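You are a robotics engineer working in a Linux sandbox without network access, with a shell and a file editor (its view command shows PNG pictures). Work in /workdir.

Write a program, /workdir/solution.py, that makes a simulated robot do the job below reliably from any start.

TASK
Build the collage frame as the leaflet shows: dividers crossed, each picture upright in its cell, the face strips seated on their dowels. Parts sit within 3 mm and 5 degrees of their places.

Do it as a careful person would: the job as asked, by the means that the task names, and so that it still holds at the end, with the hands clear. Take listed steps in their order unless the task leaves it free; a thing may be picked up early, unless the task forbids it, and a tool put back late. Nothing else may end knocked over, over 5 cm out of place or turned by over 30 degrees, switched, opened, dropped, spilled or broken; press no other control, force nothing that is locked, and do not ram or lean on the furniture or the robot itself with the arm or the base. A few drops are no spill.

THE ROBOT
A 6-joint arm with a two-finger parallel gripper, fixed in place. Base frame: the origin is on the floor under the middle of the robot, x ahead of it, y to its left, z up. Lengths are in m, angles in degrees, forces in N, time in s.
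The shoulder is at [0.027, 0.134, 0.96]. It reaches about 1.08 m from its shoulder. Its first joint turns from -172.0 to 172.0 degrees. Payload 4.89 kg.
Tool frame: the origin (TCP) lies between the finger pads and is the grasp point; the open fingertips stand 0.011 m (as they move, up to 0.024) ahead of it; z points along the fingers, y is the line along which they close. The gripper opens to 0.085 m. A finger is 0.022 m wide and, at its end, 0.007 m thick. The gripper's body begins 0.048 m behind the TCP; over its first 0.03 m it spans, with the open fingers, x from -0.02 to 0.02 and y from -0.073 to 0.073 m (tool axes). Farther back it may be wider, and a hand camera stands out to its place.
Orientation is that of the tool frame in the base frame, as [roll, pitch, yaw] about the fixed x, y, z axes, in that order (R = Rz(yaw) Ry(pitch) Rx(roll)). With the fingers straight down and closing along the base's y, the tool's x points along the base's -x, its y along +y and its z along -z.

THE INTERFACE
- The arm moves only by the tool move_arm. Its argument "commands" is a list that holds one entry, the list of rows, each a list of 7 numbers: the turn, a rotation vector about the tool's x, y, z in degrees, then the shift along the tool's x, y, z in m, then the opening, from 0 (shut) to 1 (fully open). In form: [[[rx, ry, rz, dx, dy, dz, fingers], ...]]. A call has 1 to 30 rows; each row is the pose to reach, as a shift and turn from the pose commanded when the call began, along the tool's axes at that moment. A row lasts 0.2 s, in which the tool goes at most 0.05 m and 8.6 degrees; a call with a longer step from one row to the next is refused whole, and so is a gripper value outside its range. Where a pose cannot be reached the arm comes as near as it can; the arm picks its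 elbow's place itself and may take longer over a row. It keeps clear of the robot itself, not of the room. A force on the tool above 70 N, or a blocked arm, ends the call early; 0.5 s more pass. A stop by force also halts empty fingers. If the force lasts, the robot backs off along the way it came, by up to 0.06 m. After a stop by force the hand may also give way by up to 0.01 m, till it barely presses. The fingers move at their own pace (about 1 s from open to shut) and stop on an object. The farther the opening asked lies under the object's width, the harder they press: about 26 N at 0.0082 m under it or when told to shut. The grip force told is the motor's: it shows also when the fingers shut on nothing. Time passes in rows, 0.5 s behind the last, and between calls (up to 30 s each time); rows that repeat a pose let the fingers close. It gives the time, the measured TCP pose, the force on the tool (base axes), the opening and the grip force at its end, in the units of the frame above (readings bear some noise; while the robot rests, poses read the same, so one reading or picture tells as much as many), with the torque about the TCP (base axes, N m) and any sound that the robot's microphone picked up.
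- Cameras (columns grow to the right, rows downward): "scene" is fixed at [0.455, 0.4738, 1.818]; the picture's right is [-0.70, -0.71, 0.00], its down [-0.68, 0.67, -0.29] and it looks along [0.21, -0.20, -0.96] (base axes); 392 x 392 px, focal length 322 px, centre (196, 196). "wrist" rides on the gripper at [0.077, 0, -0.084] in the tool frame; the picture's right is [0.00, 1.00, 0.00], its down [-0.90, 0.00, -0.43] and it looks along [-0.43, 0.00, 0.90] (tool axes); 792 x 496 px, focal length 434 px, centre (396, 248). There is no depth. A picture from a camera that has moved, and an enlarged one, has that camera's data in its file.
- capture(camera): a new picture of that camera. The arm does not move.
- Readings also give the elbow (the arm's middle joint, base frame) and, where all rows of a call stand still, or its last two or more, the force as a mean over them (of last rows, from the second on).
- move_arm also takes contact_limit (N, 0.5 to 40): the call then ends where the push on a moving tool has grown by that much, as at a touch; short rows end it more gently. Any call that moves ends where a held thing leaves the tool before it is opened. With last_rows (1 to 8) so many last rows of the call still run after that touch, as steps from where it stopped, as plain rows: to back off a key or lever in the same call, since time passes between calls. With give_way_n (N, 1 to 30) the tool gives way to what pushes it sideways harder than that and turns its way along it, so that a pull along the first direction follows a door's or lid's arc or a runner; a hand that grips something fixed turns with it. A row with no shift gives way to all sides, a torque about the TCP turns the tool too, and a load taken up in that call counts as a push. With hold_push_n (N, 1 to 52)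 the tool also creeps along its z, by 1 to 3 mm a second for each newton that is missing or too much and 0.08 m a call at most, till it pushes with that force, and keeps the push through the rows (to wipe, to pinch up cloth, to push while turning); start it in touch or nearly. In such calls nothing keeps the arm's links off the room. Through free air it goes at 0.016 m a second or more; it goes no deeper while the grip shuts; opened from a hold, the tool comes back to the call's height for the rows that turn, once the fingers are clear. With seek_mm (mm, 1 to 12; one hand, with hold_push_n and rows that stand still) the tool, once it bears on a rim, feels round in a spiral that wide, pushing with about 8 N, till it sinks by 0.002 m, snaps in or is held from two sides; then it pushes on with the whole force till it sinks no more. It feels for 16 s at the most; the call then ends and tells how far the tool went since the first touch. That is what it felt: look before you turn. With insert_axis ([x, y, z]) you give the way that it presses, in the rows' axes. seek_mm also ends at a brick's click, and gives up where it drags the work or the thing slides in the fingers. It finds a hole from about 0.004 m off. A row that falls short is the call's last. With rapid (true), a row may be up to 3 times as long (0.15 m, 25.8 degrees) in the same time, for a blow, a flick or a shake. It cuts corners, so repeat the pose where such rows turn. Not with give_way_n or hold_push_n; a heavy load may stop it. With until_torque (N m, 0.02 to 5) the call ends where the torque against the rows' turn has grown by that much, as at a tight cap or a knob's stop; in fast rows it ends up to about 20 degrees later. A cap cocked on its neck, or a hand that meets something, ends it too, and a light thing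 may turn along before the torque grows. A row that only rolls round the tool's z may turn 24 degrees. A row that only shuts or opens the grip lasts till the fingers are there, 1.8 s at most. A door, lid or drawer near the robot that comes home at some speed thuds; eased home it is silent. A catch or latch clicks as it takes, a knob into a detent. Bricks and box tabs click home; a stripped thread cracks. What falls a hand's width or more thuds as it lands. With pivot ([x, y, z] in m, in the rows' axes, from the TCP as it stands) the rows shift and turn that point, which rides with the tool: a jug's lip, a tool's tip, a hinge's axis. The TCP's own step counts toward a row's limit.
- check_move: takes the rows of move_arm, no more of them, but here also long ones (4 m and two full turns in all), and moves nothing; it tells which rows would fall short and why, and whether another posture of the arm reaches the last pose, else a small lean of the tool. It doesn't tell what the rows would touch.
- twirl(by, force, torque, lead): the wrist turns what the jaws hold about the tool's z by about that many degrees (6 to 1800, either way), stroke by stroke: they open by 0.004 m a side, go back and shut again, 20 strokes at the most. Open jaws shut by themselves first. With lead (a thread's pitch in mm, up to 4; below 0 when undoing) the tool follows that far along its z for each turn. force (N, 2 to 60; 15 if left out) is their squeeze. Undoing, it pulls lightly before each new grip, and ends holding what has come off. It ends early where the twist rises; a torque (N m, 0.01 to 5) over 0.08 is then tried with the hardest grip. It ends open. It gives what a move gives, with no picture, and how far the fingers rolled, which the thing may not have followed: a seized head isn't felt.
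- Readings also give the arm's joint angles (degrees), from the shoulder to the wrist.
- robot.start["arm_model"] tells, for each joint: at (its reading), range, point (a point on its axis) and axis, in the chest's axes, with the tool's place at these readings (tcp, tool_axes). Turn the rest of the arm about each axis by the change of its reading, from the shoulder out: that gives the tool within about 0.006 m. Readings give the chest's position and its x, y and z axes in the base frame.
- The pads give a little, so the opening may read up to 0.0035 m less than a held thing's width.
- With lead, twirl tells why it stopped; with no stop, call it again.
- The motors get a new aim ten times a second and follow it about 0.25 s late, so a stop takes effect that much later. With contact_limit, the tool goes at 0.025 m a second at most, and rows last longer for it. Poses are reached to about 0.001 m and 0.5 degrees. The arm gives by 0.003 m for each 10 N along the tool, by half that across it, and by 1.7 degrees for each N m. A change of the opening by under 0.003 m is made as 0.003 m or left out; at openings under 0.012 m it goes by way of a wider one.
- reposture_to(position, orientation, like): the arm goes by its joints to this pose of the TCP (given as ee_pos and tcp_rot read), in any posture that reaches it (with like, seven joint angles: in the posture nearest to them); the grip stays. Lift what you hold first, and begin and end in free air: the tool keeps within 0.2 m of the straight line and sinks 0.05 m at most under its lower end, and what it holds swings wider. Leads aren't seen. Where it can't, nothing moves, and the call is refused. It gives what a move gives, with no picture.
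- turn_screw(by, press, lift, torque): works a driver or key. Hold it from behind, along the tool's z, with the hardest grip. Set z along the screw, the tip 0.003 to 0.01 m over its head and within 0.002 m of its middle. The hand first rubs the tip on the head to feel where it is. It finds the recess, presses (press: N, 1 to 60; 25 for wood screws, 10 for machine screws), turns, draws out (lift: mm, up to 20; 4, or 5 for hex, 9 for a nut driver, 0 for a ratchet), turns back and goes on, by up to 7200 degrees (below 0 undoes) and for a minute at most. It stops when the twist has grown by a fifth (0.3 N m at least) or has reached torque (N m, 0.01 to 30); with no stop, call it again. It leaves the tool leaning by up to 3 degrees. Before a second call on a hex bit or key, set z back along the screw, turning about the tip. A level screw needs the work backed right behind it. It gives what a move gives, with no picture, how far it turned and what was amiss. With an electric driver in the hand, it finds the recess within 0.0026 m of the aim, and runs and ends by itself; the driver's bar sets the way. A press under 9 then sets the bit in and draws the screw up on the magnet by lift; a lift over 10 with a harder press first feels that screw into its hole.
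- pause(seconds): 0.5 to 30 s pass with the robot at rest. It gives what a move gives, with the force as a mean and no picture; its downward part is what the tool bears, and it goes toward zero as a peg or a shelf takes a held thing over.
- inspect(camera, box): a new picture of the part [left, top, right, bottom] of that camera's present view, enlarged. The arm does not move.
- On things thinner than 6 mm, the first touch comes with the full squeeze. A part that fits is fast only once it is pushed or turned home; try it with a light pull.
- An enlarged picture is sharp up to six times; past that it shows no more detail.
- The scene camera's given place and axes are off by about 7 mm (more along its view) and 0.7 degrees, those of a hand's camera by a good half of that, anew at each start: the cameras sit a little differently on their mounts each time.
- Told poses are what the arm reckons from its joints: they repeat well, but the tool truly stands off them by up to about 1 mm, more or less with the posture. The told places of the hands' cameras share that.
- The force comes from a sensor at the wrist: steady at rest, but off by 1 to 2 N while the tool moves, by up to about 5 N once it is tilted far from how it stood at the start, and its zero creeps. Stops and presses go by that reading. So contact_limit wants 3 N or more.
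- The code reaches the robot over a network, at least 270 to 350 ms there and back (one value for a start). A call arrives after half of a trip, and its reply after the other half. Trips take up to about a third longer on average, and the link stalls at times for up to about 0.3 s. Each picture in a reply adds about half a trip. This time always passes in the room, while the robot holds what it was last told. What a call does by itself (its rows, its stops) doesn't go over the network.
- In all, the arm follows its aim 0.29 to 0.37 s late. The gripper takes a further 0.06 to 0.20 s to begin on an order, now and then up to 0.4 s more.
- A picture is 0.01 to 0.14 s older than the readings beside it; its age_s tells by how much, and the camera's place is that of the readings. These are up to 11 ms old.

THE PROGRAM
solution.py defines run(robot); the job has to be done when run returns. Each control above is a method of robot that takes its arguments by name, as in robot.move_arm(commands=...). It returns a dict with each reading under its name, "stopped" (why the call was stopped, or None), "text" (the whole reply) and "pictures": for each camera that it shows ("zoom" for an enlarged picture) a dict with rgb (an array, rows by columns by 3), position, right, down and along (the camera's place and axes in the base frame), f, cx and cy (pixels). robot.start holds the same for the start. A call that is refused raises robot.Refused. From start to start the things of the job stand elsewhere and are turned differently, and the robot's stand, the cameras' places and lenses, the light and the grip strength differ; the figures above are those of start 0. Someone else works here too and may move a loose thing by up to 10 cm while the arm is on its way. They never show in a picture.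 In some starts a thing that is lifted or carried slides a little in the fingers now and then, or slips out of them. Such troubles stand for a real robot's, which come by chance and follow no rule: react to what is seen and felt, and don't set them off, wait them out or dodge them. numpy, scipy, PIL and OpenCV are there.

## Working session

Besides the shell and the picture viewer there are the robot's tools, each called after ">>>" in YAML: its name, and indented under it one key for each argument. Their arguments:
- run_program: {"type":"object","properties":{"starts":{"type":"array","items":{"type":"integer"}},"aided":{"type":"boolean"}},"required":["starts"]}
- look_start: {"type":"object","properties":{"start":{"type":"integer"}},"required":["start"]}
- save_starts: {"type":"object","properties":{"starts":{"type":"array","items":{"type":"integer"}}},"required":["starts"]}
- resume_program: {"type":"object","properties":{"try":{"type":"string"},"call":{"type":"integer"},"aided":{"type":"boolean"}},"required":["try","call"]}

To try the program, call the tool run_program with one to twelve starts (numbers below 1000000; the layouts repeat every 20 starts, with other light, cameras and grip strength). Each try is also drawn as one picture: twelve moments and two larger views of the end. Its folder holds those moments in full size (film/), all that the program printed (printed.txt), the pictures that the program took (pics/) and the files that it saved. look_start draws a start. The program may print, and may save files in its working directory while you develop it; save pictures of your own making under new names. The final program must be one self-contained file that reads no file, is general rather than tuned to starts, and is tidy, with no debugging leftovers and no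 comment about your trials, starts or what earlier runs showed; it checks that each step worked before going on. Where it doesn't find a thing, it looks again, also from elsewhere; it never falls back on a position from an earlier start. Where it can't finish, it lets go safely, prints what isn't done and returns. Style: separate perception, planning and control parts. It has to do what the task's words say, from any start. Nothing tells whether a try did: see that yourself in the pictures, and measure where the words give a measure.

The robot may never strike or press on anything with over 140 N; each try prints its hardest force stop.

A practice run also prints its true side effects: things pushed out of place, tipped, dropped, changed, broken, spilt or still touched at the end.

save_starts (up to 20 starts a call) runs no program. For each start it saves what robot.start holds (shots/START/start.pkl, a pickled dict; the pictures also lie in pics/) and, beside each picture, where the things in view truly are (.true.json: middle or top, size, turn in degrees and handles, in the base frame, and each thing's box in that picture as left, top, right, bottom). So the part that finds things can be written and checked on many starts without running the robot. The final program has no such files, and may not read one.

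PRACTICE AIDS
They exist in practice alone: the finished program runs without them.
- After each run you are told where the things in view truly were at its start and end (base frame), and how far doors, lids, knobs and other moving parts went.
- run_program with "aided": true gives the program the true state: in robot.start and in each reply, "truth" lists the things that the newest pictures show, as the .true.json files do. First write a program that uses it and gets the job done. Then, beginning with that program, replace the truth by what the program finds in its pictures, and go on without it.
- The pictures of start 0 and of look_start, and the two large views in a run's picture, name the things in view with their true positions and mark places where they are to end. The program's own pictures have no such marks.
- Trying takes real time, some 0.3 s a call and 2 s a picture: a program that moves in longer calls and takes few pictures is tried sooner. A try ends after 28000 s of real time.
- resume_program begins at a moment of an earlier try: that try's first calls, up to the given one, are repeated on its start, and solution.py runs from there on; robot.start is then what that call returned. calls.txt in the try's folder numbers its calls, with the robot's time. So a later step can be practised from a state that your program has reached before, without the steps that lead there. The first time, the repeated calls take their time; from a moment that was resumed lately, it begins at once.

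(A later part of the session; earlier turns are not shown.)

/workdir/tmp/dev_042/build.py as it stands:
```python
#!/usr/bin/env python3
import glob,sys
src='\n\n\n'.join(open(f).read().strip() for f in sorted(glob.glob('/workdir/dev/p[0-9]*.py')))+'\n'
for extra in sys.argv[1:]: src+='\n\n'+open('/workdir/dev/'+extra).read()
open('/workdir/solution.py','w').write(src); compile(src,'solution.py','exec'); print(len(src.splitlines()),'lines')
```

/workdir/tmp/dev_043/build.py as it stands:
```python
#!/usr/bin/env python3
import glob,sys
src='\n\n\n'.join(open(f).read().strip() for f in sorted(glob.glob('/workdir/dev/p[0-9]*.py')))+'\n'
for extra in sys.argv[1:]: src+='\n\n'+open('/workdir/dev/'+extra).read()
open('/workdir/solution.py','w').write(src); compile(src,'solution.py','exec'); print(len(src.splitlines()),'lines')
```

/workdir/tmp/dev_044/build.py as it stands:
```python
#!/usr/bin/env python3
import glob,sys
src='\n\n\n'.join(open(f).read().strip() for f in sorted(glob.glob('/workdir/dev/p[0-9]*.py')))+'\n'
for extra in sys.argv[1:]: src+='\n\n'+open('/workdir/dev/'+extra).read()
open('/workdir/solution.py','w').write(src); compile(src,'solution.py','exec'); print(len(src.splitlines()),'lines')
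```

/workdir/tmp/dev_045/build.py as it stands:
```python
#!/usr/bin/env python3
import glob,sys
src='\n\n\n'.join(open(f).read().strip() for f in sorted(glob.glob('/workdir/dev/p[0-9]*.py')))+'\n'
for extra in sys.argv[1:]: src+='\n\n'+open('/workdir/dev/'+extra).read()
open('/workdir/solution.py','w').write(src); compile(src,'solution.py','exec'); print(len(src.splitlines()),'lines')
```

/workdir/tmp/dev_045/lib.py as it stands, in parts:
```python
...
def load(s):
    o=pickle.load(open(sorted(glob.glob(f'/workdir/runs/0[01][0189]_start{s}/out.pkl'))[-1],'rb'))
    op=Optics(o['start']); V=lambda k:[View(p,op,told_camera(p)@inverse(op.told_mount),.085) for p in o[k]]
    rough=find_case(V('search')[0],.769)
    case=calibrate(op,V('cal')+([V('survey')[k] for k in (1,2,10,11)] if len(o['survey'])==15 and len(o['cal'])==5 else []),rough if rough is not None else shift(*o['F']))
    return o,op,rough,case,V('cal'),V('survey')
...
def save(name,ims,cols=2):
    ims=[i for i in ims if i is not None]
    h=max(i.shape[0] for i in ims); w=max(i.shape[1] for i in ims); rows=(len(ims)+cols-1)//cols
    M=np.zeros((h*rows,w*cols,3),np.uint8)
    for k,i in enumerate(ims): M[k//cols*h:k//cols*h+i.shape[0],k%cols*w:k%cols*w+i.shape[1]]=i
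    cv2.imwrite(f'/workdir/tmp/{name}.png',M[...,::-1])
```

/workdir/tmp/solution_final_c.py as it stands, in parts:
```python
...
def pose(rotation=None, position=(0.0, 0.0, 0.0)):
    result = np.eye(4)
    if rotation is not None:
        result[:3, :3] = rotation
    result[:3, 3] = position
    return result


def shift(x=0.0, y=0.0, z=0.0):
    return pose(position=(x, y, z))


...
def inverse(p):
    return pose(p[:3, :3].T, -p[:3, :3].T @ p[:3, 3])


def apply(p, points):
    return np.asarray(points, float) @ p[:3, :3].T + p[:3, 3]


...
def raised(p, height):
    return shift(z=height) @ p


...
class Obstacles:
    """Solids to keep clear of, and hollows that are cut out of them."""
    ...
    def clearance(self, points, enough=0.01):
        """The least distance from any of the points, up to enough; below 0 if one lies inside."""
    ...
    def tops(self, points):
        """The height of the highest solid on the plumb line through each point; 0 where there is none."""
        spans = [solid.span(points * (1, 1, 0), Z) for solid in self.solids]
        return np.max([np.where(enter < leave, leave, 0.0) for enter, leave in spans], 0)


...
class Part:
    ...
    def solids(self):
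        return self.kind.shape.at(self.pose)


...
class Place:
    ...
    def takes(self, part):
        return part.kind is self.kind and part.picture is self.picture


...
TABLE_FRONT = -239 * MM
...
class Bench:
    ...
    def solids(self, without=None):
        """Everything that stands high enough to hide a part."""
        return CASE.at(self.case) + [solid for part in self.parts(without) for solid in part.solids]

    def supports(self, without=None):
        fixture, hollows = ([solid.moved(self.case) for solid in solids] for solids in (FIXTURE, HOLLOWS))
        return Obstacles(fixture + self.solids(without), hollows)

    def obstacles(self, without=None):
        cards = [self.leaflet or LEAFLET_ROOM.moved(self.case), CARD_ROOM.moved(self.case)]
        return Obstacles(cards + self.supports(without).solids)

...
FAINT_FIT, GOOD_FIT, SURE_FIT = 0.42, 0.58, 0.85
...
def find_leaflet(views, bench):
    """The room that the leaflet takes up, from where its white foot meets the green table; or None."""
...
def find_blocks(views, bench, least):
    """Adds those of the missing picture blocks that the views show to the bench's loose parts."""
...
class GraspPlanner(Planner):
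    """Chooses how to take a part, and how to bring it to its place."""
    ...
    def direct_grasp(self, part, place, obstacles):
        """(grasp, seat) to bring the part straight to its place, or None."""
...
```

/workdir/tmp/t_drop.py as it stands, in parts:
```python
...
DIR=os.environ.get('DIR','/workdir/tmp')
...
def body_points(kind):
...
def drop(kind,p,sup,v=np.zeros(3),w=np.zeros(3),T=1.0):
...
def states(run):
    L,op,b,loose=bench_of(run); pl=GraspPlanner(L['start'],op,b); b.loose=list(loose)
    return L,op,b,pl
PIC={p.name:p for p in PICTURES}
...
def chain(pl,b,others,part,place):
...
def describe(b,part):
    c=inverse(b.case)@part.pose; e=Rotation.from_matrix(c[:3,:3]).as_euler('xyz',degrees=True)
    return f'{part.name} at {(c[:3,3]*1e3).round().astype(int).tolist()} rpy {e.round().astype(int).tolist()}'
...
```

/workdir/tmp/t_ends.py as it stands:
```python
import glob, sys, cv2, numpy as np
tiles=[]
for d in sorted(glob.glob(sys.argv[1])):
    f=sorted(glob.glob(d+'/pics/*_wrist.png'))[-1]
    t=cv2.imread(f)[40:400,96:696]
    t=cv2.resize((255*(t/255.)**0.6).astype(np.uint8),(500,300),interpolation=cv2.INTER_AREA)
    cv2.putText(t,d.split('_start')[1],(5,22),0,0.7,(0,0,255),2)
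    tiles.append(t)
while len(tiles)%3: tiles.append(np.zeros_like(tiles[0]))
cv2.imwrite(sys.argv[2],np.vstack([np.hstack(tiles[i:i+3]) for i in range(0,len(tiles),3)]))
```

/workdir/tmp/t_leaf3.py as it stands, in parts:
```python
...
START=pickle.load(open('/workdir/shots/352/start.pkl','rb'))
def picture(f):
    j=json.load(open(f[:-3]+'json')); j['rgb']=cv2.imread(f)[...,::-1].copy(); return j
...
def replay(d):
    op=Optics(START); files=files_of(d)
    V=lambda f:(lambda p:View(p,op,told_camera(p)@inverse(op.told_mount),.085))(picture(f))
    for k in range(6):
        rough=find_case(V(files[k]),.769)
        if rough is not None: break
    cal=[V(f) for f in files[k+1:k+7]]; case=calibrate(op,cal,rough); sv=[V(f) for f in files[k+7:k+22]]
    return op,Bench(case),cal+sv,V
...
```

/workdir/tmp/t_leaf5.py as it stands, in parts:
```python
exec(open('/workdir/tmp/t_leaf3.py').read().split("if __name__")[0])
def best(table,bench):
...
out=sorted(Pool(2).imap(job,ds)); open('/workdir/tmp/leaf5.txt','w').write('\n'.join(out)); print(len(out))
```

```bash
cd /workdir && echo "030_start60 031_start61 031_start62 031_start83 032_start84 031_start65 032_start86 032_start87 033_start108 029_start49 032_start90 031_start71 033_start112 030_start73 030_start54 031_start75 033_start116 033_start97 033_start118 032_start99" > tmp/R20.txt && cat > tmp/t_moved.py <<'EOF'
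# python3 tmp/t_moved.py FAMILY NDIR RUN...  : parts shifted by 8-10 cm, then the planner
import sys
exec(open('/workdir/tmp/t_drop.py').read().split("if __name__")[0])
def cases(run,family,ndir):
    L,op,b,pl=states(run); rng=np.random.default_rng(int(run.split('start')[1])); out=[]
    for k,place in enumerate(b.places):
        part=min(filter(place.takes,b.loose),key=pl.difficulty,default=None)
        if part is None: place.filled=True; continue
        b.loose.remove(part); kind=part.kind
        if kind.family==family:
            sup=b.supports(); sup=Obstacles(sup.solids+[b.leaflet],sup.hollows); walls=Obstacles(b.solids()+[b.leaflet])
            for a in (np.arange(ndir)+rng.uniform())*2*np.pi/ndir:
                p=shift(*rng.uniform(.08,.1)*np.array([np.cos(a),np.sin(a),0]))@part.pose
                c=apply(inverse(b.case),p[:3,3])
                if c[0]<TABLE_FRONT+.01 or walls.clearance(apply(p,kind.shape.outline),.002)<.0005: continue
                pts=apply(p,body_points(kind)); p=raised(p,(b.supports().tops(pts)-pts[:,2]).max()+.0005)
                out.append((k,[(o.kind.name,o.pose,o.picture and o.picture.name) for o in b.loose],p))
        place.filled=True
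    return out
def state(run,case):
    L,op,b,pl=states(run); k,loose,q=case
    for j,place in enumerate(b.places): place.filled=j<k
    others=[Part(KINDS[a],p,PIC.get(n)) for a,p,n in loose]; place=b.places[k]; b.loose=others
    return pl,b,others,Part(place.kind,q,place.picture),place
def work(a):
    run,family,ndir=a; res=[]
    for case in cases(run,family,ndir):
        pl,b,others,part,place=state(run,case); sup=b.supports()
        part.pose=drop(part.kind,part.pose,Obstacles(sup.solids+[b.leaflet],sup.hollows),T=.6); t=time.time()
        steps=['floor'] if part.pose[2,3]<.7 else chain(pl,b,others,part,place)
        res.append((run,(case[0],case[1],part.pose),steps,describe(b,part),time.time()-t))
    return res
if __name__=='__main__':
    from collections import Counter
    res=[]
    for rs in Pool(2).imap_unordered(work,[(r,sys.argv[1],int(sys.argv[2])) for r in sys.argv[3:]]):
        for r in rs:
            if r[2][-1] in('STUCK','floor') or r[4]>40 or len(r[2])>3: print(len(res),r[0],'+'.join(r[2]),r[3],'%.0fs'%r[4],flush=True)
            res.append(r)
        pickle.dump(res,open(f'{DIR}/moved_{sys.argv[1]}.pkl','wb'))
    print(Counter('+'.join(x.rstrip('0123456789') for x in r[2]) for r in res))
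EOF
(OMP_NUM_THREADS=1 python3 tmp/t_moved.py block 8 $(cat tmp/R20.txt) > tmp/moved_block.txt 2>&1 &) ; sleep 500; cat tmp/moved_block.txt; python3 -c "
import pickle; r=pickle.load(open('tmp/moved_block.pkl','rb')); print(len(r),len({x[0] for x in r}))"
```

```text
858 19
```

```bash
cd /workdir && sleep 30; cat tmp/moved_block.txt; (OMP_NUM_THREADS=1 python3 tmp/t_moved.py strip 8 $(cat tmp/R20.txt) > tmp/moved_strip.txt 2>&1; OMP_NUM_THREADS=1 python3 tmp/t_moved.py divider 8 $(cat tmp/R20.txt) > tmp/moved_div.txt 2>&1 ) & sleep 480; cd /workdir; cat tmp/moved_strip.txt tmp/moved_div.txt
```

```text
1 031_start61 STUCK long face strip at [77, 447, -14] rpy [-32, 0, 174] 25s
43 030_start60 slant long face strip at [-82, 477, -18] rpy [-139, 0, 0] 80s
83 031_start65 STUCK long face strip at [36, 521, -3] rpy [90, 0, 173] 8s
104 032_start84 STUCK long face strip at [27, 570, -9] rpy [-178, 0, -30] 7s
107 032_start84 slide6+slide4+slide2+slide60+detour long face strip at [72, 427, -8] rpy [-53, -1, -37] 37s
167 032_start87 slant long face strip at [96, 478, -18] rpy [-140, 0, 11] 72s
217 029_start49 slide40+slide20+slide60+done short face strip at [-81, 280, 0] rpy [-40, -5, 1] 12s
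cat: tmp/moved_div.txt: No such file or directory
```

```bash
cd /workdir && sleep 240; cat tmp/moved_block.txt; echo; cat tmp/moved_strip.txt; pgrep -af t_moved | wc -l; python3 -c "
import pickle
for f in ('block','strip'):
    r=pickle.load(open(f'tmp/moved_{f}.pkl','rb')); print(len(r),len({x[0] for x in r}))"; grep -h "has moved" runs/0[2-4]*/printed.txt | sed 's/.*the //' | sed 's/.* picture/picture/' | sort | uniq -c; grep -l -E "(strip|divider) has moved" runs/*/printed.txt
```

```text
Counter({'done': 898, 'detour': 8, 'slant': 1})

1 031_start61 STUCK long face strip at [77, 447, -14] rpy [-32, 0, 174] 25s
43 030_start60 slant long face strip at [-82, 477, -18] rpy [-139, 0, 0] 80s
83 031_start65 STUCK long face strip at [36, 521, -3] rpy [90, 0, 173] 8s
104 032_start84 STUCK long face strip at [27, 570, -9] rpy [-178, 0, -30] 7s
107 032_start84 slide6+slide4+slide2+slide60+detour long face strip at [72, 427, -8] rpy [-53, -1, -37] 37s
167 032_start87 slant long face strip at [96, 478, -18] rpy [-140, 0, 11] 72s
217 029_start49 slide40+slide20+slide60+done short face strip at [-81, 280, 0] rpy [-40, -5, 1] 12s
288 030_start54 slant long face strip at [67, 486, -15] rpy [-141, 2, 1] 81s
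307 031_start75 slide6+slide40+slide20+slide6+detour long face strip at [-16, 289, 3] rpy [-51, 0, 0] 37s
309 031_start75 STUCK long face strip at [144, 435, -19] rpy [-148, 0, 159] 15s
310 031_start75 STUCK long face strip at [121, 493, -9] rpy [171, -5, 166] 15s
311 031_start75 STUCK long face strip at [54, 510, -9] rpy [-178, 0, 159] 10s
327 033_start116 clear10+STUCK long face strip at [-13, 287, 0] rpy [0, 0, 0] 30s
335 033_start116 slide40+slide20+slide60+done short face strip at [-81, 292, 0] rpy [-40, -5, 1] 27s
354 033_start97 slide40+slide30+slide60+done short face strip at [-81, 289, 0] rpy [-39, -5, 2] 29s
3
907 20
386 19
      1 long divider has moved
      4 long face strip has moved
     22 picture has moved
      1 short face strip has moved
runs/021_start11/printed.txt
runs/021_start3/printed.txt
runs/033_start118/printed.txt
runs/042_start327/printed.txt
runs/042_start336/printed.txt
runs/043_start328/printed.txt
```

```bash
cd /workdir && for r in 033_start118 042_start327 042_start336 043_start328 021_start11; do echo == $r; grep -B4 -A14 -E "(strip|divider) has moved" runs/$r/events.txt | grep -E "again .*(strip|divider)|has moved|lying" | cut -c1-200 | head -9; done; cat tmp/moved_strip.txt | tail -3; cat tmp/moved_div.txt
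```

```text
== 033_start118
[575 1292s]  again short face strip [156, 157] ('short face strip', 1.03, [0.18, 324.32, 0.2, 1.77, 0.01, 0.04], 'TRUE d[0.1, -0.1, -4.9] dyaw -0.1 tilt 0/1.8')
[578 1299s]   lying v158 q0.00 [-0.0, 0.01, -0.0, -0.0, 0.0, 0.0]
[578 1299s] MISHAP the short face strip has moved
[590 1324s]  again long face strip [161, 160, 159, 162] ('long face strip', 1.07, [73.85, 446.37, -3.44, 0.44, -31.57, -148.79], 'TRUE d[0.8, -1.6, -5.2] dyaw -0.4 tilt 23/23.2')
[590 1324s]  again short face strip [161, 159, 160, 162] None
[595 1340s]  again short face strip [163, 164] ('short face strip', 1.03, [6.42, 268.34, -0.28, 1.41, -0.08, -0.25], 'TRUE d[0.2, 0.4, -4.5] dyaw 0.3 tilt 0/1.4')
[598 1347s]   lying v165 q0.84 [0.27, 0.34, -0.06, -0.06, 0.06, 0.08]
== 042_start327
[564 1352s]  again long face strip [138, 139] ('long face strip', 1.05, [5.89, 383.3, 0.11, 0.18, 0.01, 1.85], 'TRUE d[0.1, -0.4, -5.0] dyaw 0.2 tilt 0/0.2')
[567 1359s]   lying v140 q0.02 [-0.1, 0.11, -0.0, -0.0, -0.01, -0.07]
[567 1359s] MISHAP the long face strip has moved
[579 1381s]  again short face strip [144, 141, 142, 143] ('short face strip', 1.0, [-0.49, 325.37, 1.13, 1.62, 0.77, 0.01], 'TRUE none')
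[579 1381s]  again short face strip [144, 141, 142] ('short face strip', 0.93, [-0.61, 257.26, 0.89, -1.53, 0.7, -0.07], 'TRUE d[0.3, -0.1, -6.1] dyaw 0.1 tilt 0/1.7')
[579 1381s]  again long face strip [144, 142, 143, 141] None
[584 1400s]  again long face strip [145, 146] ('long face strip', 1.03, [-20.68, 398.04, 0.2, 0.49, -0.12, 2.19], 'TRUE d[0.3, 0.2, -5.4] dyaw -0.2 tilt 0/0.5')
[587 1407s]   lying v147 q0.83 [0.1, 0.18, 0.09, 0.04, 0.09, 0.02]
[606 1447s]  again short face strip [151, 149, 150, 152] ('short face strip', 1.05, [-0.09, 326.58, 0.28, 1.8, -0.17, -0.46], 'TRUE none')
== 042_start336
[662 1544s]  again long face strip [155, 156] ('long face strip', 1.08, [-0.41, 187.96, 0.43, 0.79, 0.12, 0.17], 'TRUE d[-0.6, 1.0, -5.7] dyaw -0.0 tilt 0/0.7')
[665 1550s]   lying v157 q0.00 [0.0, -0.0, 0.0, 0.0, 0.0, 0.0]
[665 1550s] MISHAP the long face strip has moved
[677 1573s]  again short face strip [160, 158, 159, 161] ('short face strip', 0.98, [-0.07, 255.95, -0.56, 2.45, -0.26, -0.09], 'TRUE d[-0.9, 0.6, -5.2] dyaw 0.3 tilt 0/2.5')
[677 1573s]  again short face strip [160, 159, 158, 161] ('short face strip', 0.96, [-0.32, 323.23, 0.43, 2.19, -0.05, 0.01], 'TRUE d[-0.8, 1.4, -6.1] dyaw 0.2 tilt 0/2.2')
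[677 1573s]  again long face strip [161, 160, 159, 158] None
[682 1588s]  again short face strip [162, 163] ('short face strip', 1.05, [-0.47, 255.79, -0.08, 0.57, -0.12, 0.19], 'TRUE d[-0.5, 0.8, -5.6] dyaw -0.0 tilt 0/0.6')
[685 1595s]   lying v164 q0.86 [0.55, 0.04, 0.06, -0.01, 0.01, -0.05]
[704 1632s]  again short face strip [168, 167, 166, 169] ('short face strip', 0.89, [-0.47, 323.38, 0.46, 2.31, -0.04, -0.03], 'TRUE d[-0.7, 1.5, -6.1] dyaw 0.1 tilt 0/2.3')
== 043_start328
[170 413s]  again long divider [63, 64] ('long divider', 0.8, [103.44, -1.38, -13.05, -1.77, -0.04, 90.07], 'TRUE none')
[172 417s]   lying v65 q0.03 [0.0, 0.09, -0.01, -0.0, -0.01, -0.06]
[172 417s] MISHAP the long divider has moved
[184 438s]  again long divider [67, 66, 69, 68] None
[189 453s]  again long divider [70, 71] None
[197 469s]  again long face strip [75, 72, 73] ('long face strip', 1.1, [0.09, 187.37, 0.13, 0.56, -0.0, 0.1], 'TRUE d[0.7, -1.1, -5.5] dyaw -0.1 tilt 0/0.6')
[197 469s]  again short face strip [75, 72, 73, 74] ('short face strip', 1.03, [0.07, 255.66, 0.63, 0.61, 0.77, 0.09], 'TRUE d[0.7, -1.4, -6.1] dyaw -0.1 tilt 0/1.1')
[197 469s]  again long face strip [74, 73, 72, 75] ('long face strip', 0.96, [-0.41, 390.75, 0.62, 3.15, -0.2, -0.04], 'TRUE d[1.2, -0.5, -6.2] dyaw 0.0 tilt 0/3.2')
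[197 469s]  again short face strip [74, 72, 73, 75] ('short face strip', 1.03, [-0.13, 323.37, -0.03, 2.62, -0.31, -0.02], 'TRUE none')
== 021_start11
[830 1955s]  again long face strip [222, 223] ('long face strip', 0.87, [-2.31, 311.39, 6.62, 5.84, 126.07, 123.59], 'TRUE d[-1.4, -3.7, -0.2] dyaw -0.1 tilt 90/91.2')
[833 1963s]   lying v224 q0.35 [-0.08, 0.03, 0.21, 0.02, 0.21, -0.11]
[833 1963s] MISHAP the long face strip has moved
[845 1986s]  again long face strip [227, 225, 226, 228] None
[880 2067s]  again long face strip [244, 245] ('long face strip', 0.88, [-2.45, 311.4, 6.56, 5.9, 125.89, 123.81], 'TRUE d[-1.2, -3.8, -0.1] dyaw -0.1 tilt 90/91.0')
[883 2075s]   lying v246 q0.41 [-0.06, 0.06, 0.15, -0.01, 0.17, -0.11]
[895 2109s]  again long face strip [247, 248] ('long face strip', 0.98, [0.31, 295.24, 0.58, 0.37, 0.16, 176.36], 'TRUE d[-0.0, 0.4, -5.2] dyaw -0.5 tilt 0/0.2')
[898 2116s]   lying v249 q0.81 [0.68, -0.4, 0.02, 0.04, -0.08, -0.11]
327 033_start116 clear10+STUCK long face strip at [-13, 287, 0] rpy [0, 0, 0] 30s
335 033_start116 slide40+slide20+slide60+done short face strip at [-81, 292, 0] rpy [-40, -5, 1] 27s
354 033_start97 slide40+slide30+slide60+done short face strip at [-81, 289, 0] rpy [-39, -5, 2] 29scat: tmp/moved_div.txt: No such file or directory
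```

```bash
cd /workdir && python3 dev/build.py && diff solution.py tmp/solution_final_c.py; python3 -m pyflakes solution.py 2>/dev/null; python3 -m py_compile solution.py && OMP_NUM_THREADS=1 python3 tmp/t_ends.py '/workdir/runs/04[58]_start*' tmp/ends_045_048.png; cat > tmp/t_352.py <<'EOF'
exec(open('/workdir/tmp/t_leaf3.py').read().split("if __name__")[0])
op,b,vs,V=replay('/workdir/runs/048_start352'); b.leaflet=find_leaflet(vs,b); print(b.leaflet is not None)
find_blocks(vs,b,GOOD_FIT-.08); pl=GraspPlanner(START,op,b)
place=next(p for p in b.places if p.name=='orange picture')
for p in b.places[:4]: p.filled=True
for pose_ in (next(p for p in b.loose if place.takes(p)).pose,):
    part=next(p for p in b.loose if place.takes(p)); print((inverse(b.case)@part.pose)[:3,3]*1e3)
    plan=pl.direct_grasp(part,place,b.obstacles(part)); print(plan and plan[0].cost)
    b.leaflet=None; print('default room:',pl.direct_grasp(part,place,b.obstacles(part)))
EOF
OMP_NUM_THREADS=1 python3 tmp/t_352.py
```

```text
2211 lines
577,581d576
<     @property
<     def tabletop(self):
<         """The greenness, save on overexposed white, which the colour correction tints."""
<         return self.greenness * ramp(self.colour[..., 1], 225, 195)
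< 
870c865
<     table = ramp(top_view(views, "tabletop", bench, TABLE, ()), 0.01, 0.06)
---
>     table = ramp(top_view(views, "greenness", bench, TABLE, ()), 0.0, 0.07)
881c876
<     return leaning_card(-6, both(LEAFLET_WIDTH / 2 + 8)).moved(p) if score > 1.1 else None
---
>     return leaning_card(-6, both(LEAFLET_WIDTH / 2 + 8)).moved(p) if score > 1.3 else None
1844c1839
<         self.bench.leaflet = find_leaflet(views, self.bench) or find_leaflet(self.survey(swing=25), self.bench)
---
>         self.bench.leaflet = find_leaflet(views, self.bench)
True
[ 137.3475 -272.3406  -12.5559]
0.0
default room: None
```

View /workdir/tmp/ends_045_048.png

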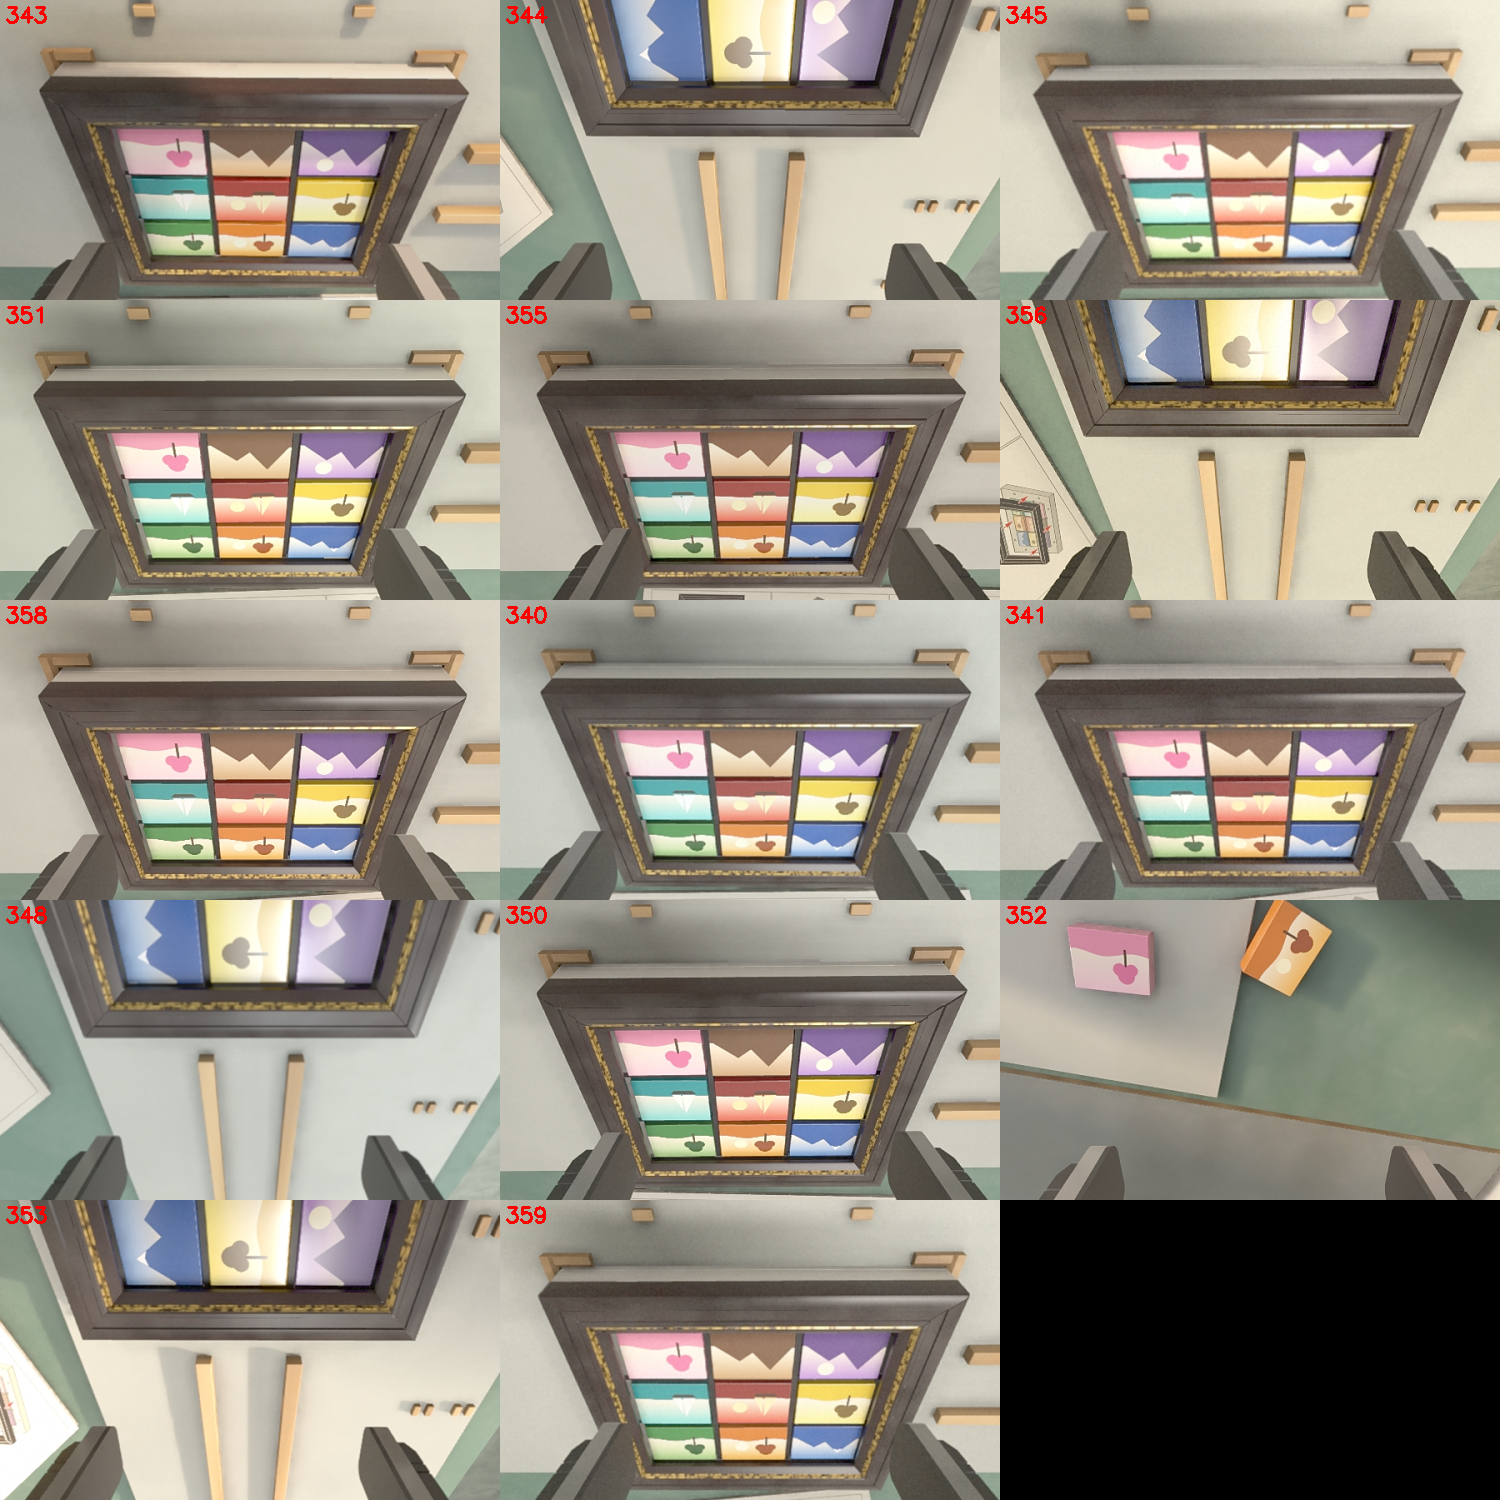

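```bash
cd /workdir && cat tmp/moved_strip.txt | tail -1; cat tmp/moved_div.txt; pkill -f t_moved; sleep 1; pkill -f t_moved; cp solution.py tmp/solution_final_d.py; cp -r dev tmp/dev_049; df -h /workdir | tail -1; free -m | head -2
```

```text
Counter({'done': 202, 'detour': 146, 'slant': 21, 'slide+detour': 18, 'STUCK': 6, 'slide+slide+slide+done': 3, 'slide+slant': 2, 'slide+slide+slide+slide+detour': 2, 'slide+slide+detour': 2, 'clear+done': 1, 'clear+STUCK': 1, 'slide+slide+done': 1, 'slide+slide+slant': 1, 'slide+slide+slide+slide+slide+detour': 1})
/dev/vda        252G   16G   66G  20% /
               total        used        free      shared  buff/cache   available
Mem:            3984         399        3279          13         580        3585
```

>>> run_program:
  starts: [352,362,366,367,369,374,377]

```text
start 352: the program ran to its end; ended at 1413 s after 637 calls; force stops 0; side effects: none; picture: runs/050_start352/film.png
truly, at the start (base frame, m): long divider middle [0.525, 0.168, 0.756], turned -90.0 degrees; long divider middle [0.485, 0.168, 0.756], turned -90.0 degrees; short divider middle [0.687, 0.61, 0.742], turned -178.0 degrees; short divider middle [0.48, 0.448, 0.756], turned -90.0 degrees; picture block middle [0.63, -0.212, 0.758], turned -90.0 degrees; picture block middle [0.802, -0.105, 0.756], turned -117.0 degrees; picture block middle [0.609, -0.124, 0.758], turned 110.0 degrees; picture block middle [0.741, -0.001, 0.758], turned -64.0 degrees; picture block middle [0.506, -0.2, 0.758], turned 86.0 degrees; picture block middle [0.63, -0.022, 0.758], turned -90.0 degrees; picture block middle [0.453, -0.038, 0.755], turned -103.0 degrees; picture block middle [0.556, -0.023, 0.758], turned 145.0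 degrees; picture block middle [0.699, -0.145, 0.758], turned -175.0 degrees; long face strip middle [0.665, 0.356, 0.764], turned 0.0 degrees; short face strip middle [0.665, 0.424, 0.764], turned 0.0 degrees; long face strip middle [0.665, 0.56, 0.764], turned 0.0 degrees
truly, at the end (base frame, m): long divider middle [0.69, 0.168, 0.762], turned -90.0 degrees; long divider middle [0.64, 0.168, 0.762], turned -90.0 degrees; short divider middle [0.665, 0.198, 0.762], turned 180.0 degrees; short divider middle [0.665, 0.137, 0.762], turned 180.0 degrees; picture block middle [0.714, 0.23, 0.764], turned -90.0 degrees; picture block middle [0.715, 0.167, 0.764], turned -90.0 degrees; picture block middle [0.714, 0.106, 0.764], turned -90.0 degrees; picture block middle [0.666, 0.229, 0.764], turned -90.0 degrees; picture block middle [0.665, 0.168, 0.764], turned -90.0 degrees; picture block middle [0.664, 0.106, 0.764], turned -90.0 degrees; picture block middle [0.616, 0.229, 0.764], turned -90.0 degrees; picture block middle [0.616, 0.168, 0.764], turned -90.0 degrees; picture block middle [0.616, 0.107, 0.764], turned -90.0 degrees; long face strip middle [0.752, 0.168, 0.773], turned 90.0 degrees; short face strip middle [0.665, 0.063, 0.773], turned 0.0 degrees; long face strip middle [0.578, 0.168, 0.773], turned -90.0 degrees
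long face strip: the part slipped out of the fingers
short face strip: the part slipped out of the fingers
The frame is built.

start 362: the program ran to its end; ended at 1541 s after 683 calls; force stops 0; side effects: none; picture: runs/050_start362/film.png
truly, at the start (base frame, m): long divider middle [0.577, 0.107, 0.756], turned -86.0 degrees; long divider middle [0.506, 0.105, 0.747], turned -93.0 degrees; short divider middle [0.564, 0.421, 0.756], turned 94.0 degrees; short divider middle [0.53, 0.348, 0.756], turned -90.0 degrees; picture block middle [0.681, -0.359, 0.758], turned 119.0 degrees; picture block middle [0.843, -0.215, 0.758], turned 65.0 degrees; picture block middle [0.52, -0.369, 0.757], turned 130.0 degrees; picture block middle [0.782, -0.342, 0.758], turned -79.0 degrees; picture block middle [0.578, -0.099, 0.758], turned -142.0 degrees; picture block middle [0.744, -0.179, 0.758], turned -154.0 degrees; picture block middle [0.684, -0.257, 0.758], turned 142.0 degrees; picture block middle [0.525, -0.214, 0.758], turned -3.0 degrees; picture block middle [0.523, -0.289, 0.758], turned 92.0 degrees; long face strip middle [0.715, 0.256, 0.764], turned 0.0 degrees; short face strip middle [0.763, 0.325, 0.764], turned 173.0 degrees; long face strip middle [0.715, 0.46, 0.764], turned 0.0 degrees
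truly, at the end (base frame, m): long divider middle [0.74, 0.068, 0.762], turned 90.0 degrees; long divider middle [0.691, 0.068, 0.762], turned 90.0 degrees; short divider middle [0.715, 0.098, 0.762], turned 0.0 degrees; short divider middle [0.715, 0.037, 0.762], turned 180.0 degrees; picture block middle [0.764, 0.129, 0.764], turned -90.0 degrees; picture block middle [0.765, 0.068, 0.764], turned -90.0 degrees; picture block middle [0.764, 0.007, 0.764], turned -90.0 degrees; picture block middle [0.715, 0.13, 0.764], turned -90.0 degrees; picture block middle [0.716, 0.068, 0.764], turned -90.0 degrees; picture block middle [0.716, 0.006, 0.764], turned -90.0 degrees; picture block middle [0.666, 0.129, 0.764], turned -90.0 degrees; picture block middle [0.667, 0.068, 0.764], turned -90.0 degrees; picture block middle [0.666, 0.007, 0.764], turned -90.0 degrees; long face strip middle [0.802, 0.068, 0.773], turned 90.0 degrees; short face strip middle [0.715, -0.037, 0.773], turned 0.0 degrees; long face strip middle [0.628, 0.068, 0.773], turned -90.0 degrees
green picture: the green picture has moved
teal picture: the part slipped out of the fingers
purple picture: the part slipped out of the fingers
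The frame is built.

start 366: the program ran to its end; ended at 1275 s after 561 calls; force stops 0; side effects: none; picture: runs/050_start366/film.png
truly, at the start (base frame, m): long divider middle [0.575, 0.268, 0.756], turned -90.0 degrees; long divider middle [0.64, 0.407, 0.756], turned -180.0 degrees; short divider middle [0.565, 0.548, 0.756], turned -90.0 degrees; short divider middle [0.53, 0.548, 0.756], turned -90.0 degrees; picture block middle [0.521, 0.103, 0.758], turned 159.0 degrees; picture block middle [0.68, -0.076, 0.758], turned 2.0 degrees; picture block middle [0.508, -0.075, 0.757], turned 59.0 degrees; picture block middle [0.829, -0.129, 0.758], turned -50.0 degrees; picture block middle [0.655, 0.068, 0.758], turned 117.0 degrees; picture block middle [0.843, -0.036, 0.758], turned 132.0 degrees; picture block middle [0.638, -0.166, 0.757], turned 127.0 degrees; picture block middle [0.52, 0.011, 0.758], turned 71.0 degrees; picture block middle [0.61, -0.01, 0.758], turned 175.0 degrees; long face strip middle [0.715, 0.456, 0.764], turned 0.0 degrees; short face strip middle [0.715, 0.524, 0.764], turned 0.0 degrees; long face strip middle [0.715, 0.66, 0.764], turned 0.0 degrees
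truly, at the end (base frame, m): long divider middle [0.74, 0.268, 0.762], turned -90.0 degrees; long divider middle [0.69, 0.268, 0.762], turned -90.0 degrees; short divider middle [0.715, 0.237, 0.762], turned 180.0 degrees; short divider middle [0.715, 0.299, 0.762], turned 180.0 degrees; picture block middle [0.765, 0.329, 0.764], turned -90.0 degrees; picture block middle [0.765, 0.268, 0.764], turned -90.0 degrees; picture block middle [0.764, 0.206, 0.764], turned -90.0 degrees; picture block middle [0.715, 0.329, 0.764], turned -90.0 degrees; picture block middle [0.715, 0.268, 0.764], turned -90.0 degrees; picture block middle [0.714, 0.207, 0.764], turned -90.0 degrees; picture block middle [0.666, 0.329, 0.764], turned -90.0 degrees; picture block middle [0.666, 0.268, 0.764], turned -90.0 degrees; picture block middle [0.666, 0.206, 0.764], turned -91.0 degrees; long face strip middle [0.802, 0.268, 0.773], turned 90.0 degrees; short face strip middle [0.715, 0.163, 0.773], turned 0.0 degrees; long face strip middle [0.628, 0.268, 0.773], turned -90.0 degrees
long divider: the part slipped out of the fingers
The frame is built.

start 367: the program ran to its end; ended at 1390 s after 631 calls; force stops 0; side effects: none; picture: runs/050_start367/film.png
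truly, at the start (base frame, m): long divider middle [0.625, 0.118, 0.756], turned -90.0 degrees; long divider middle [0.585, 0.118, 0.756], turned -90.0 degrees; short divider middle [0.615, 0.398, 0.756], turned -90.0 degrees; short divider middle [0.58, 0.398, 0.756], turned -90.0 degrees; picture block middle [0.711, -0.163, 0.758], turned 6.0 degrees; picture block middle [0.89, -0.21, 0.758], turned 139.0 degrees; picture block middle [0.809, -0.058, 0.758], turned -127.0 degrees; picture block middle [0.56, -0.255, 0.757], turned 139.0 degrees; picture block middle [0.688, -0.267, 0.758], turned -84.0 degrees; picture block middle [0.801, -0.16, 0.758], turned -138.0 degrees; picture block middle [0.576, -0.11, 0.758], turned -74.0 degrees; picture block middle [0.888, -0.066, 0.758], turned -92.0 degrees; picture block middle [0.834, -0.309, 0.758], turned 154.0 degrees; long face strip middle [0.765, 0.306, 0.764], turned 0.0 degrees; short face strip middle [0.765, 0.374, 0.764], turned 0.0 degrees; long face strip middle [0.771, 0.54, 0.764], turned 11.0 degrees
truly, at the end (base frame, m): long divider middle [0.79, 0.118, 0.762], turned -90.0 degrees; long divider middle [0.741, 0.119, 0.762], turned -90.0 degrees; short divider middle [0.765, 0.088, 0.762], turned -180.0 degrees; short divider middle [0.765, 0.149, 0.762], turned -180.0 degrees; picture block middle [0.815, 0.18, 0.764], turned -90.0 degrees; picture block middle [0.814, 0.119, 0.764], turned -90.0 degrees; picture block middle [0.815, 0.058, 0.764], turned -90.0 degrees; picture block middle [0.765, 0.18, 0.764], turned -90.0 degrees; picture block middle [0.766, 0.118, 0.764], turned -90.0 degrees; picture block middle [0.764, 0.057, 0.764], turned -90.0 degrees; picture block middle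 [0.717, 0.179, 0.764], turned -90.0 degrees; picture block middle [0.716, 0.119, 0.764], turned -90.0 degrees; picture block middle [0.716, 0.057, 0.764], turned -90.0 degrees; long face strip middle [0.678, 0.118, 0.773], turned -90.0 degrees; short face strip middle [0.765, 0.223, 0.773], turned -180.0 degrees; long face strip middle [0.852, 0.118, 0.773], turned 90.0 degrees
long face strip: the long face strip has moved
long face strip: the part slipped out of the fingers
The frame is built.

start 369: the program ran to its end; ended at 1593 s after 698 calls; force stops 0; side effects: none; picture: runs/050_start369/film.png
truly, at the start (base frame, m): long divider middle [0.475, 0.118, 0.756], turned -90.0 degrees; long divider middle [0.401, 0.133, 0.747], turned 88.0 degrees; short divider middle [0.465, 0.398, 0.756], turned -90.0 degrees; short divider middle [0.405, 0.512, 0.754], turned -109.0 degrees; picture block middle [0.711, -0.246, 0.758], turned -13.0 degrees; picture block middle [0.751, -0.167, 0.757], turned -116.0 degrees; picture block middle [0.578, -0.183, 0.758], turned -93.0 degrees; picture block middle [0.691, -0.325, 0.755], turned -104.0 degrees; picture block middle [0.411, -0.227, 0.757], turned -62.0 degrees; picture block middle [0.55, -0.085, 0.758], turned 20.0 degrees; picture block middle [0.595, -0.278, 0.758], turned 141.0 degrees; picture block middle [0.424, -0.076, 0.758], turned 168.0 degrees; picture block middle [0.497, -0.298, 0.758], turned -62.0 degrees; long face strip middle [0.615, 0.306, 0.764], turned 0.0 degrees; short face strip middle [0.615, 0.374, 0.764], turned 0.0 degrees; long face strip middle [0.589, 0.557, 0.758], turned -162.0 degrees
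truly, at the end (base frame, m): long divider middle [0.64, 0.118, 0.762], turned -90.0 degrees; long divider middle [0.591, 0.118, 0.762], turned -90.0 degrees; short divider middle [0.615, 0.087, 0.762], turned -180.0 degrees; short divider middle [0.615, 0.149, 0.762], turned -180.0 degrees; picture block middle [0.665, 0.18, 0.764], turned -90.0 degrees; picture block middle [0.664, 0.118, 0.764], turned -90.0 degrees; picture block middle [0.665, 0.057, 0.764], turned -90.0 degrees; picture block middle [0.616, 0.179, 0.764], turned -90.0 degrees; picture block middle [0.615, 0.117, 0.764], turned -90.0 degrees; picture block middle [0.616, 0.056, 0.764], turned -90.0 degrees; picture block middle [0.566, 0.179, 0.764], turned -91.0 degrees; picture block middle [0.567, 0.118, 0.764], turned -90.0 degrees; picture block middle [0.567, 0.057, 0.764], turned -89.0 degrees; long face strip middle [0.528, 0.118, 0.773], turned -90.0 degrees; short face strip middle [0.615, 0.013, 0.773], turned 0.0 degrees; long face strip middle [0.702, 0.119, 0.773], turned 90.0 degrees
short divider: the part slipped out of the fingers
yellow picture: the part slipped out of the fingers
red picture: the part slipped out of the fingers
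long face strip: the part slipped out of the fingers
short face strip: the short face strip did not go in
The frame is built.

start 374: the program ran to its end; ended at 1316 s after 577 calls; force stops 0; side effects: none; picture: runs/050_start374/film.png
truly, at the start (base frame, m): long divider middle [0.525, 0.168, 0.756], turned -90.0 degrees; long divider middle [0.485, 0.168, 0.756], turned -90.0 degrees; short divider middle [0.515, 0.448, 0.756], turned -90.0 degrees; short divider middle [0.468, 0.461, 0.756], turned -67.0 degrees; picture block middle [0.468, -0.035, 0.758], turned -128.0 degrees; picture block middle [0.719, -0.054, 0.758], turned -22.0 degrees; picture block middle [0.721, -0.139, 0.758], turned 165.0 degrees; picture block middle [0.709, -0.251, 0.758], turned 178.0 degrees; picture block middle [0.802, -0.132, 0.757], turned -59.0 degrees; picture block middle [0.63, -0.022, 0.758], turned -90.0 degrees; picture block middle [0.792, -0.242, 0.758], turned -91.0 degrees; picture block middle [0.565, -0.027, 0.758], turned -111.0 degrees; picture block middle [0.581, -0.128, 0.758], turned 115.0 degrees; long face strip middle [0.665, 0.356, 0.764], turned 0.0 degrees; short face strip middle [0.665, 0.424, 0.764], turned 0.0 degrees; long face strip middle [0.665, 0.56, 0.764], turned 0.0 degrees
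truly, at the end (base frame, m): long divider middle [0.69, 0.168, 0.762], turned -90.0 degrees; long divider middle [0.641, 0.168, 0.762], turned -90.0 degrees; short divider middle [0.665, 0.137, 0.762], turned -180.0 degrees; short divider middle [0.665, 0.199, 0.762], turned 180.0 degrees; picture block middle [0.715, 0.229, 0.764], turned -90.0 degrees; picture block middle [0.714, 0.168, 0.764], turned -90.0 degrees; picture block middle [0.714, 0.107, 0.764], turned -90.0 degrees; picture block middle [0.665, 0.229, 0.764], turned -90.0 degrees; picture block middle [0.666, 0.168, 0.764], turned -90.0 degrees; picture block middle [0.666, 0.106, 0.764], turned -90.0 degrees; picture block middle [0.616, 0.229, 0.764], turned -90.0 degrees; picture block middle [0.617, 0.169, 0.764], turned -90.0 degrees; picture block middle [0.616, 0.107, 0.764], turned -90.0 degrees; long face strip middle [0.752, 0.168, 0.773], turned 90.0 degrees; short face strip middle [0.665, 0.273, 0.773], turned 180.0 degrees; long face strip middle [0.578, 0.168, 0.773], turned -90.0 degrees
long face strip: the part slipped out of the fingers
short face strip: the part slipped out of the fingers
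The frame is built.

start 377: the program ran to its end; ended at 1210 s after 537 calls; force stops 0; side effects: none; picture: runs/050_start377/film.png
truly, at the start (base frame, m): long divider middle [0.53, -0.163, 0.756], turned -2.0 degrees; long divider middle [0.485, 0.068, 0.756], turned -90.0 degrees; short divider middle [0.515, 0.348, 0.756], turned -90.0 degrees; short divider middle [0.48, 0.348, 0.756], turned -90.0 degrees; picture block middle [0.55, -0.354, 0.758], turned -155.0 degrees; picture block middle [0.809, -0.301, 0.755], turned -71.0 degrees; picture block middle [0.596, -0.108, 0.758], turned 18.0 degrees; picture block middle [0.663, -0.335, 0.758], turned -69.0 degrees; picture block middle [0.458, -0.243, 0.756], turned 86.0 degrees; picture block middle [0.711, -0.108, 0.758], turned 139.0 degrees; picture block middle [0.794, -0.191, 0.758], turned 144.0 degrees; picture block middle [0.519, -0.11, 0.758], turned 80.0 degrees; picture block middle [0.711, -0.229, 0.758], turned -174.0 degrees; long face strip middle [0.665, 0.256, 0.764], turned 0.0 degrees; short face strip middle [0.665, 0.324, 0.764], turned 0.0 degrees; long face strip middle [0.665, 0.46, 0.764], turned 0.0 degrees
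truly, at the end (base frame, m): long divider middle [0.641, 0.068, 0.762], turned 90.0 degrees; long divider middle [0.69, 0.068, 0.762], turned -90.0 degrees; short divider middle [0.665, 0.037, 0.762], turned 180.0 degrees; short divider middle [0.665, 0.099, 0.762], turned -180.0 degrees; picture block middle [0.714, 0.13, 0.764], turned -90.0 degrees; picture block middle [0.715, 0.068, 0.764], turned -90.0 degrees; picture block middle [0.714, 0.007, 0.764], turned -90.0 degrees; picture block middle [0.665, 0.129, 0.764], turned -90.0 degrees; picture block middle [0.665, 0.068, 0.764], turned -90.0 degrees; picture block middle [0.665, 0.006, 0.764], turned -90.0 degrees; picture block middle [0.616, 0.13, 0.764], turned -91.0 degrees; picture block middle [0.617, 0.068, 0.764], turned -90.0 degrees; picture block middle [0.616, 0.007, 0.764], turned -90.0 degrees; long face strip middle [0.752, 0.068, 0.773], turned 90.0 degrees; short face strip middle [0.665, -0.037, 0.773], turned 0.0 degrees; long face strip middle [0.578, 0.069, 0.773], turned -90.0 degrees
The frame is built.
```

```bash
cd /workdir && cmp solution.py tmp/solution_final_d.py && echo same; ls -d runs/05*; OMP_NUM_THREADS=1 python3 tmp/t_ends.py '/workdir/runs/050_start*' tmp/ends_050.png
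```

```text
same
runs/050_start352
runs/050_start362
runs/050_start366
runs/050_start367
runs/050_start369
runs/050_start374
runs/050_start377
```

View /workdir/tmp/ends_050.png

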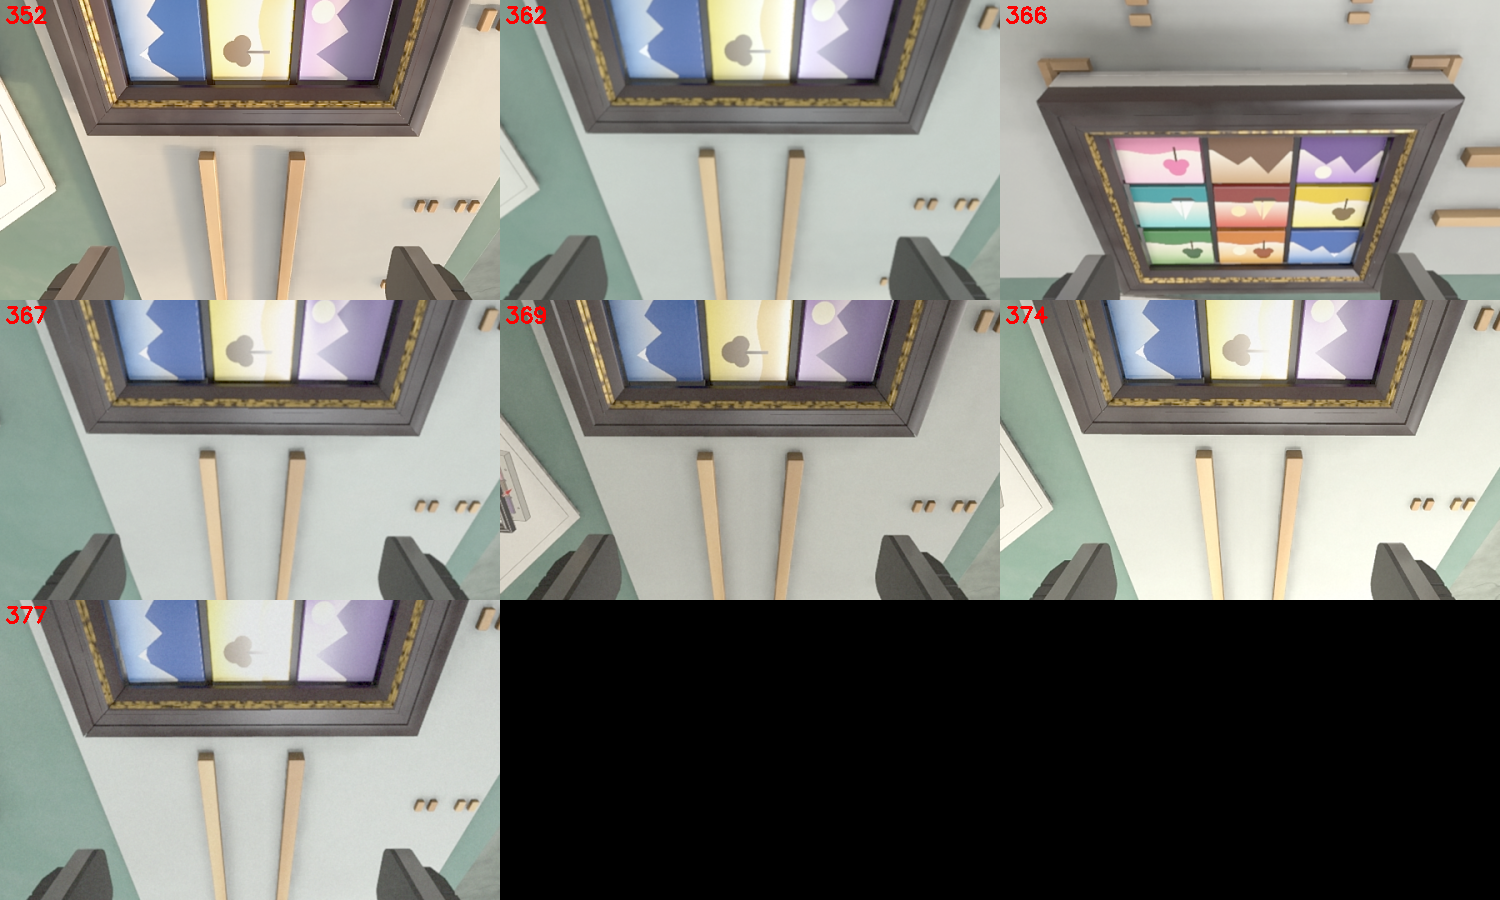

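```bash
cd /workdir && ls runs/050_start367/film | tail -5; python3 - <<'EOF'
from PIL import Image
ims=[Image.open(f'/workdir/runs/050_start{s}/film.png').convert('RGB').crop((0,600,1280,1000)) for s in (367,374)]
M=Image.new('RGB',(1280,800))
for k,i in enumerate(ims): M.paste(i,(0,400*k))
M.save('/workdir/tmp/ends_367_374.png')
EOF
```

```text
07_677s.png
08_882s.png
09_1041s.png
10_1221s.png
11_1390s.png
```

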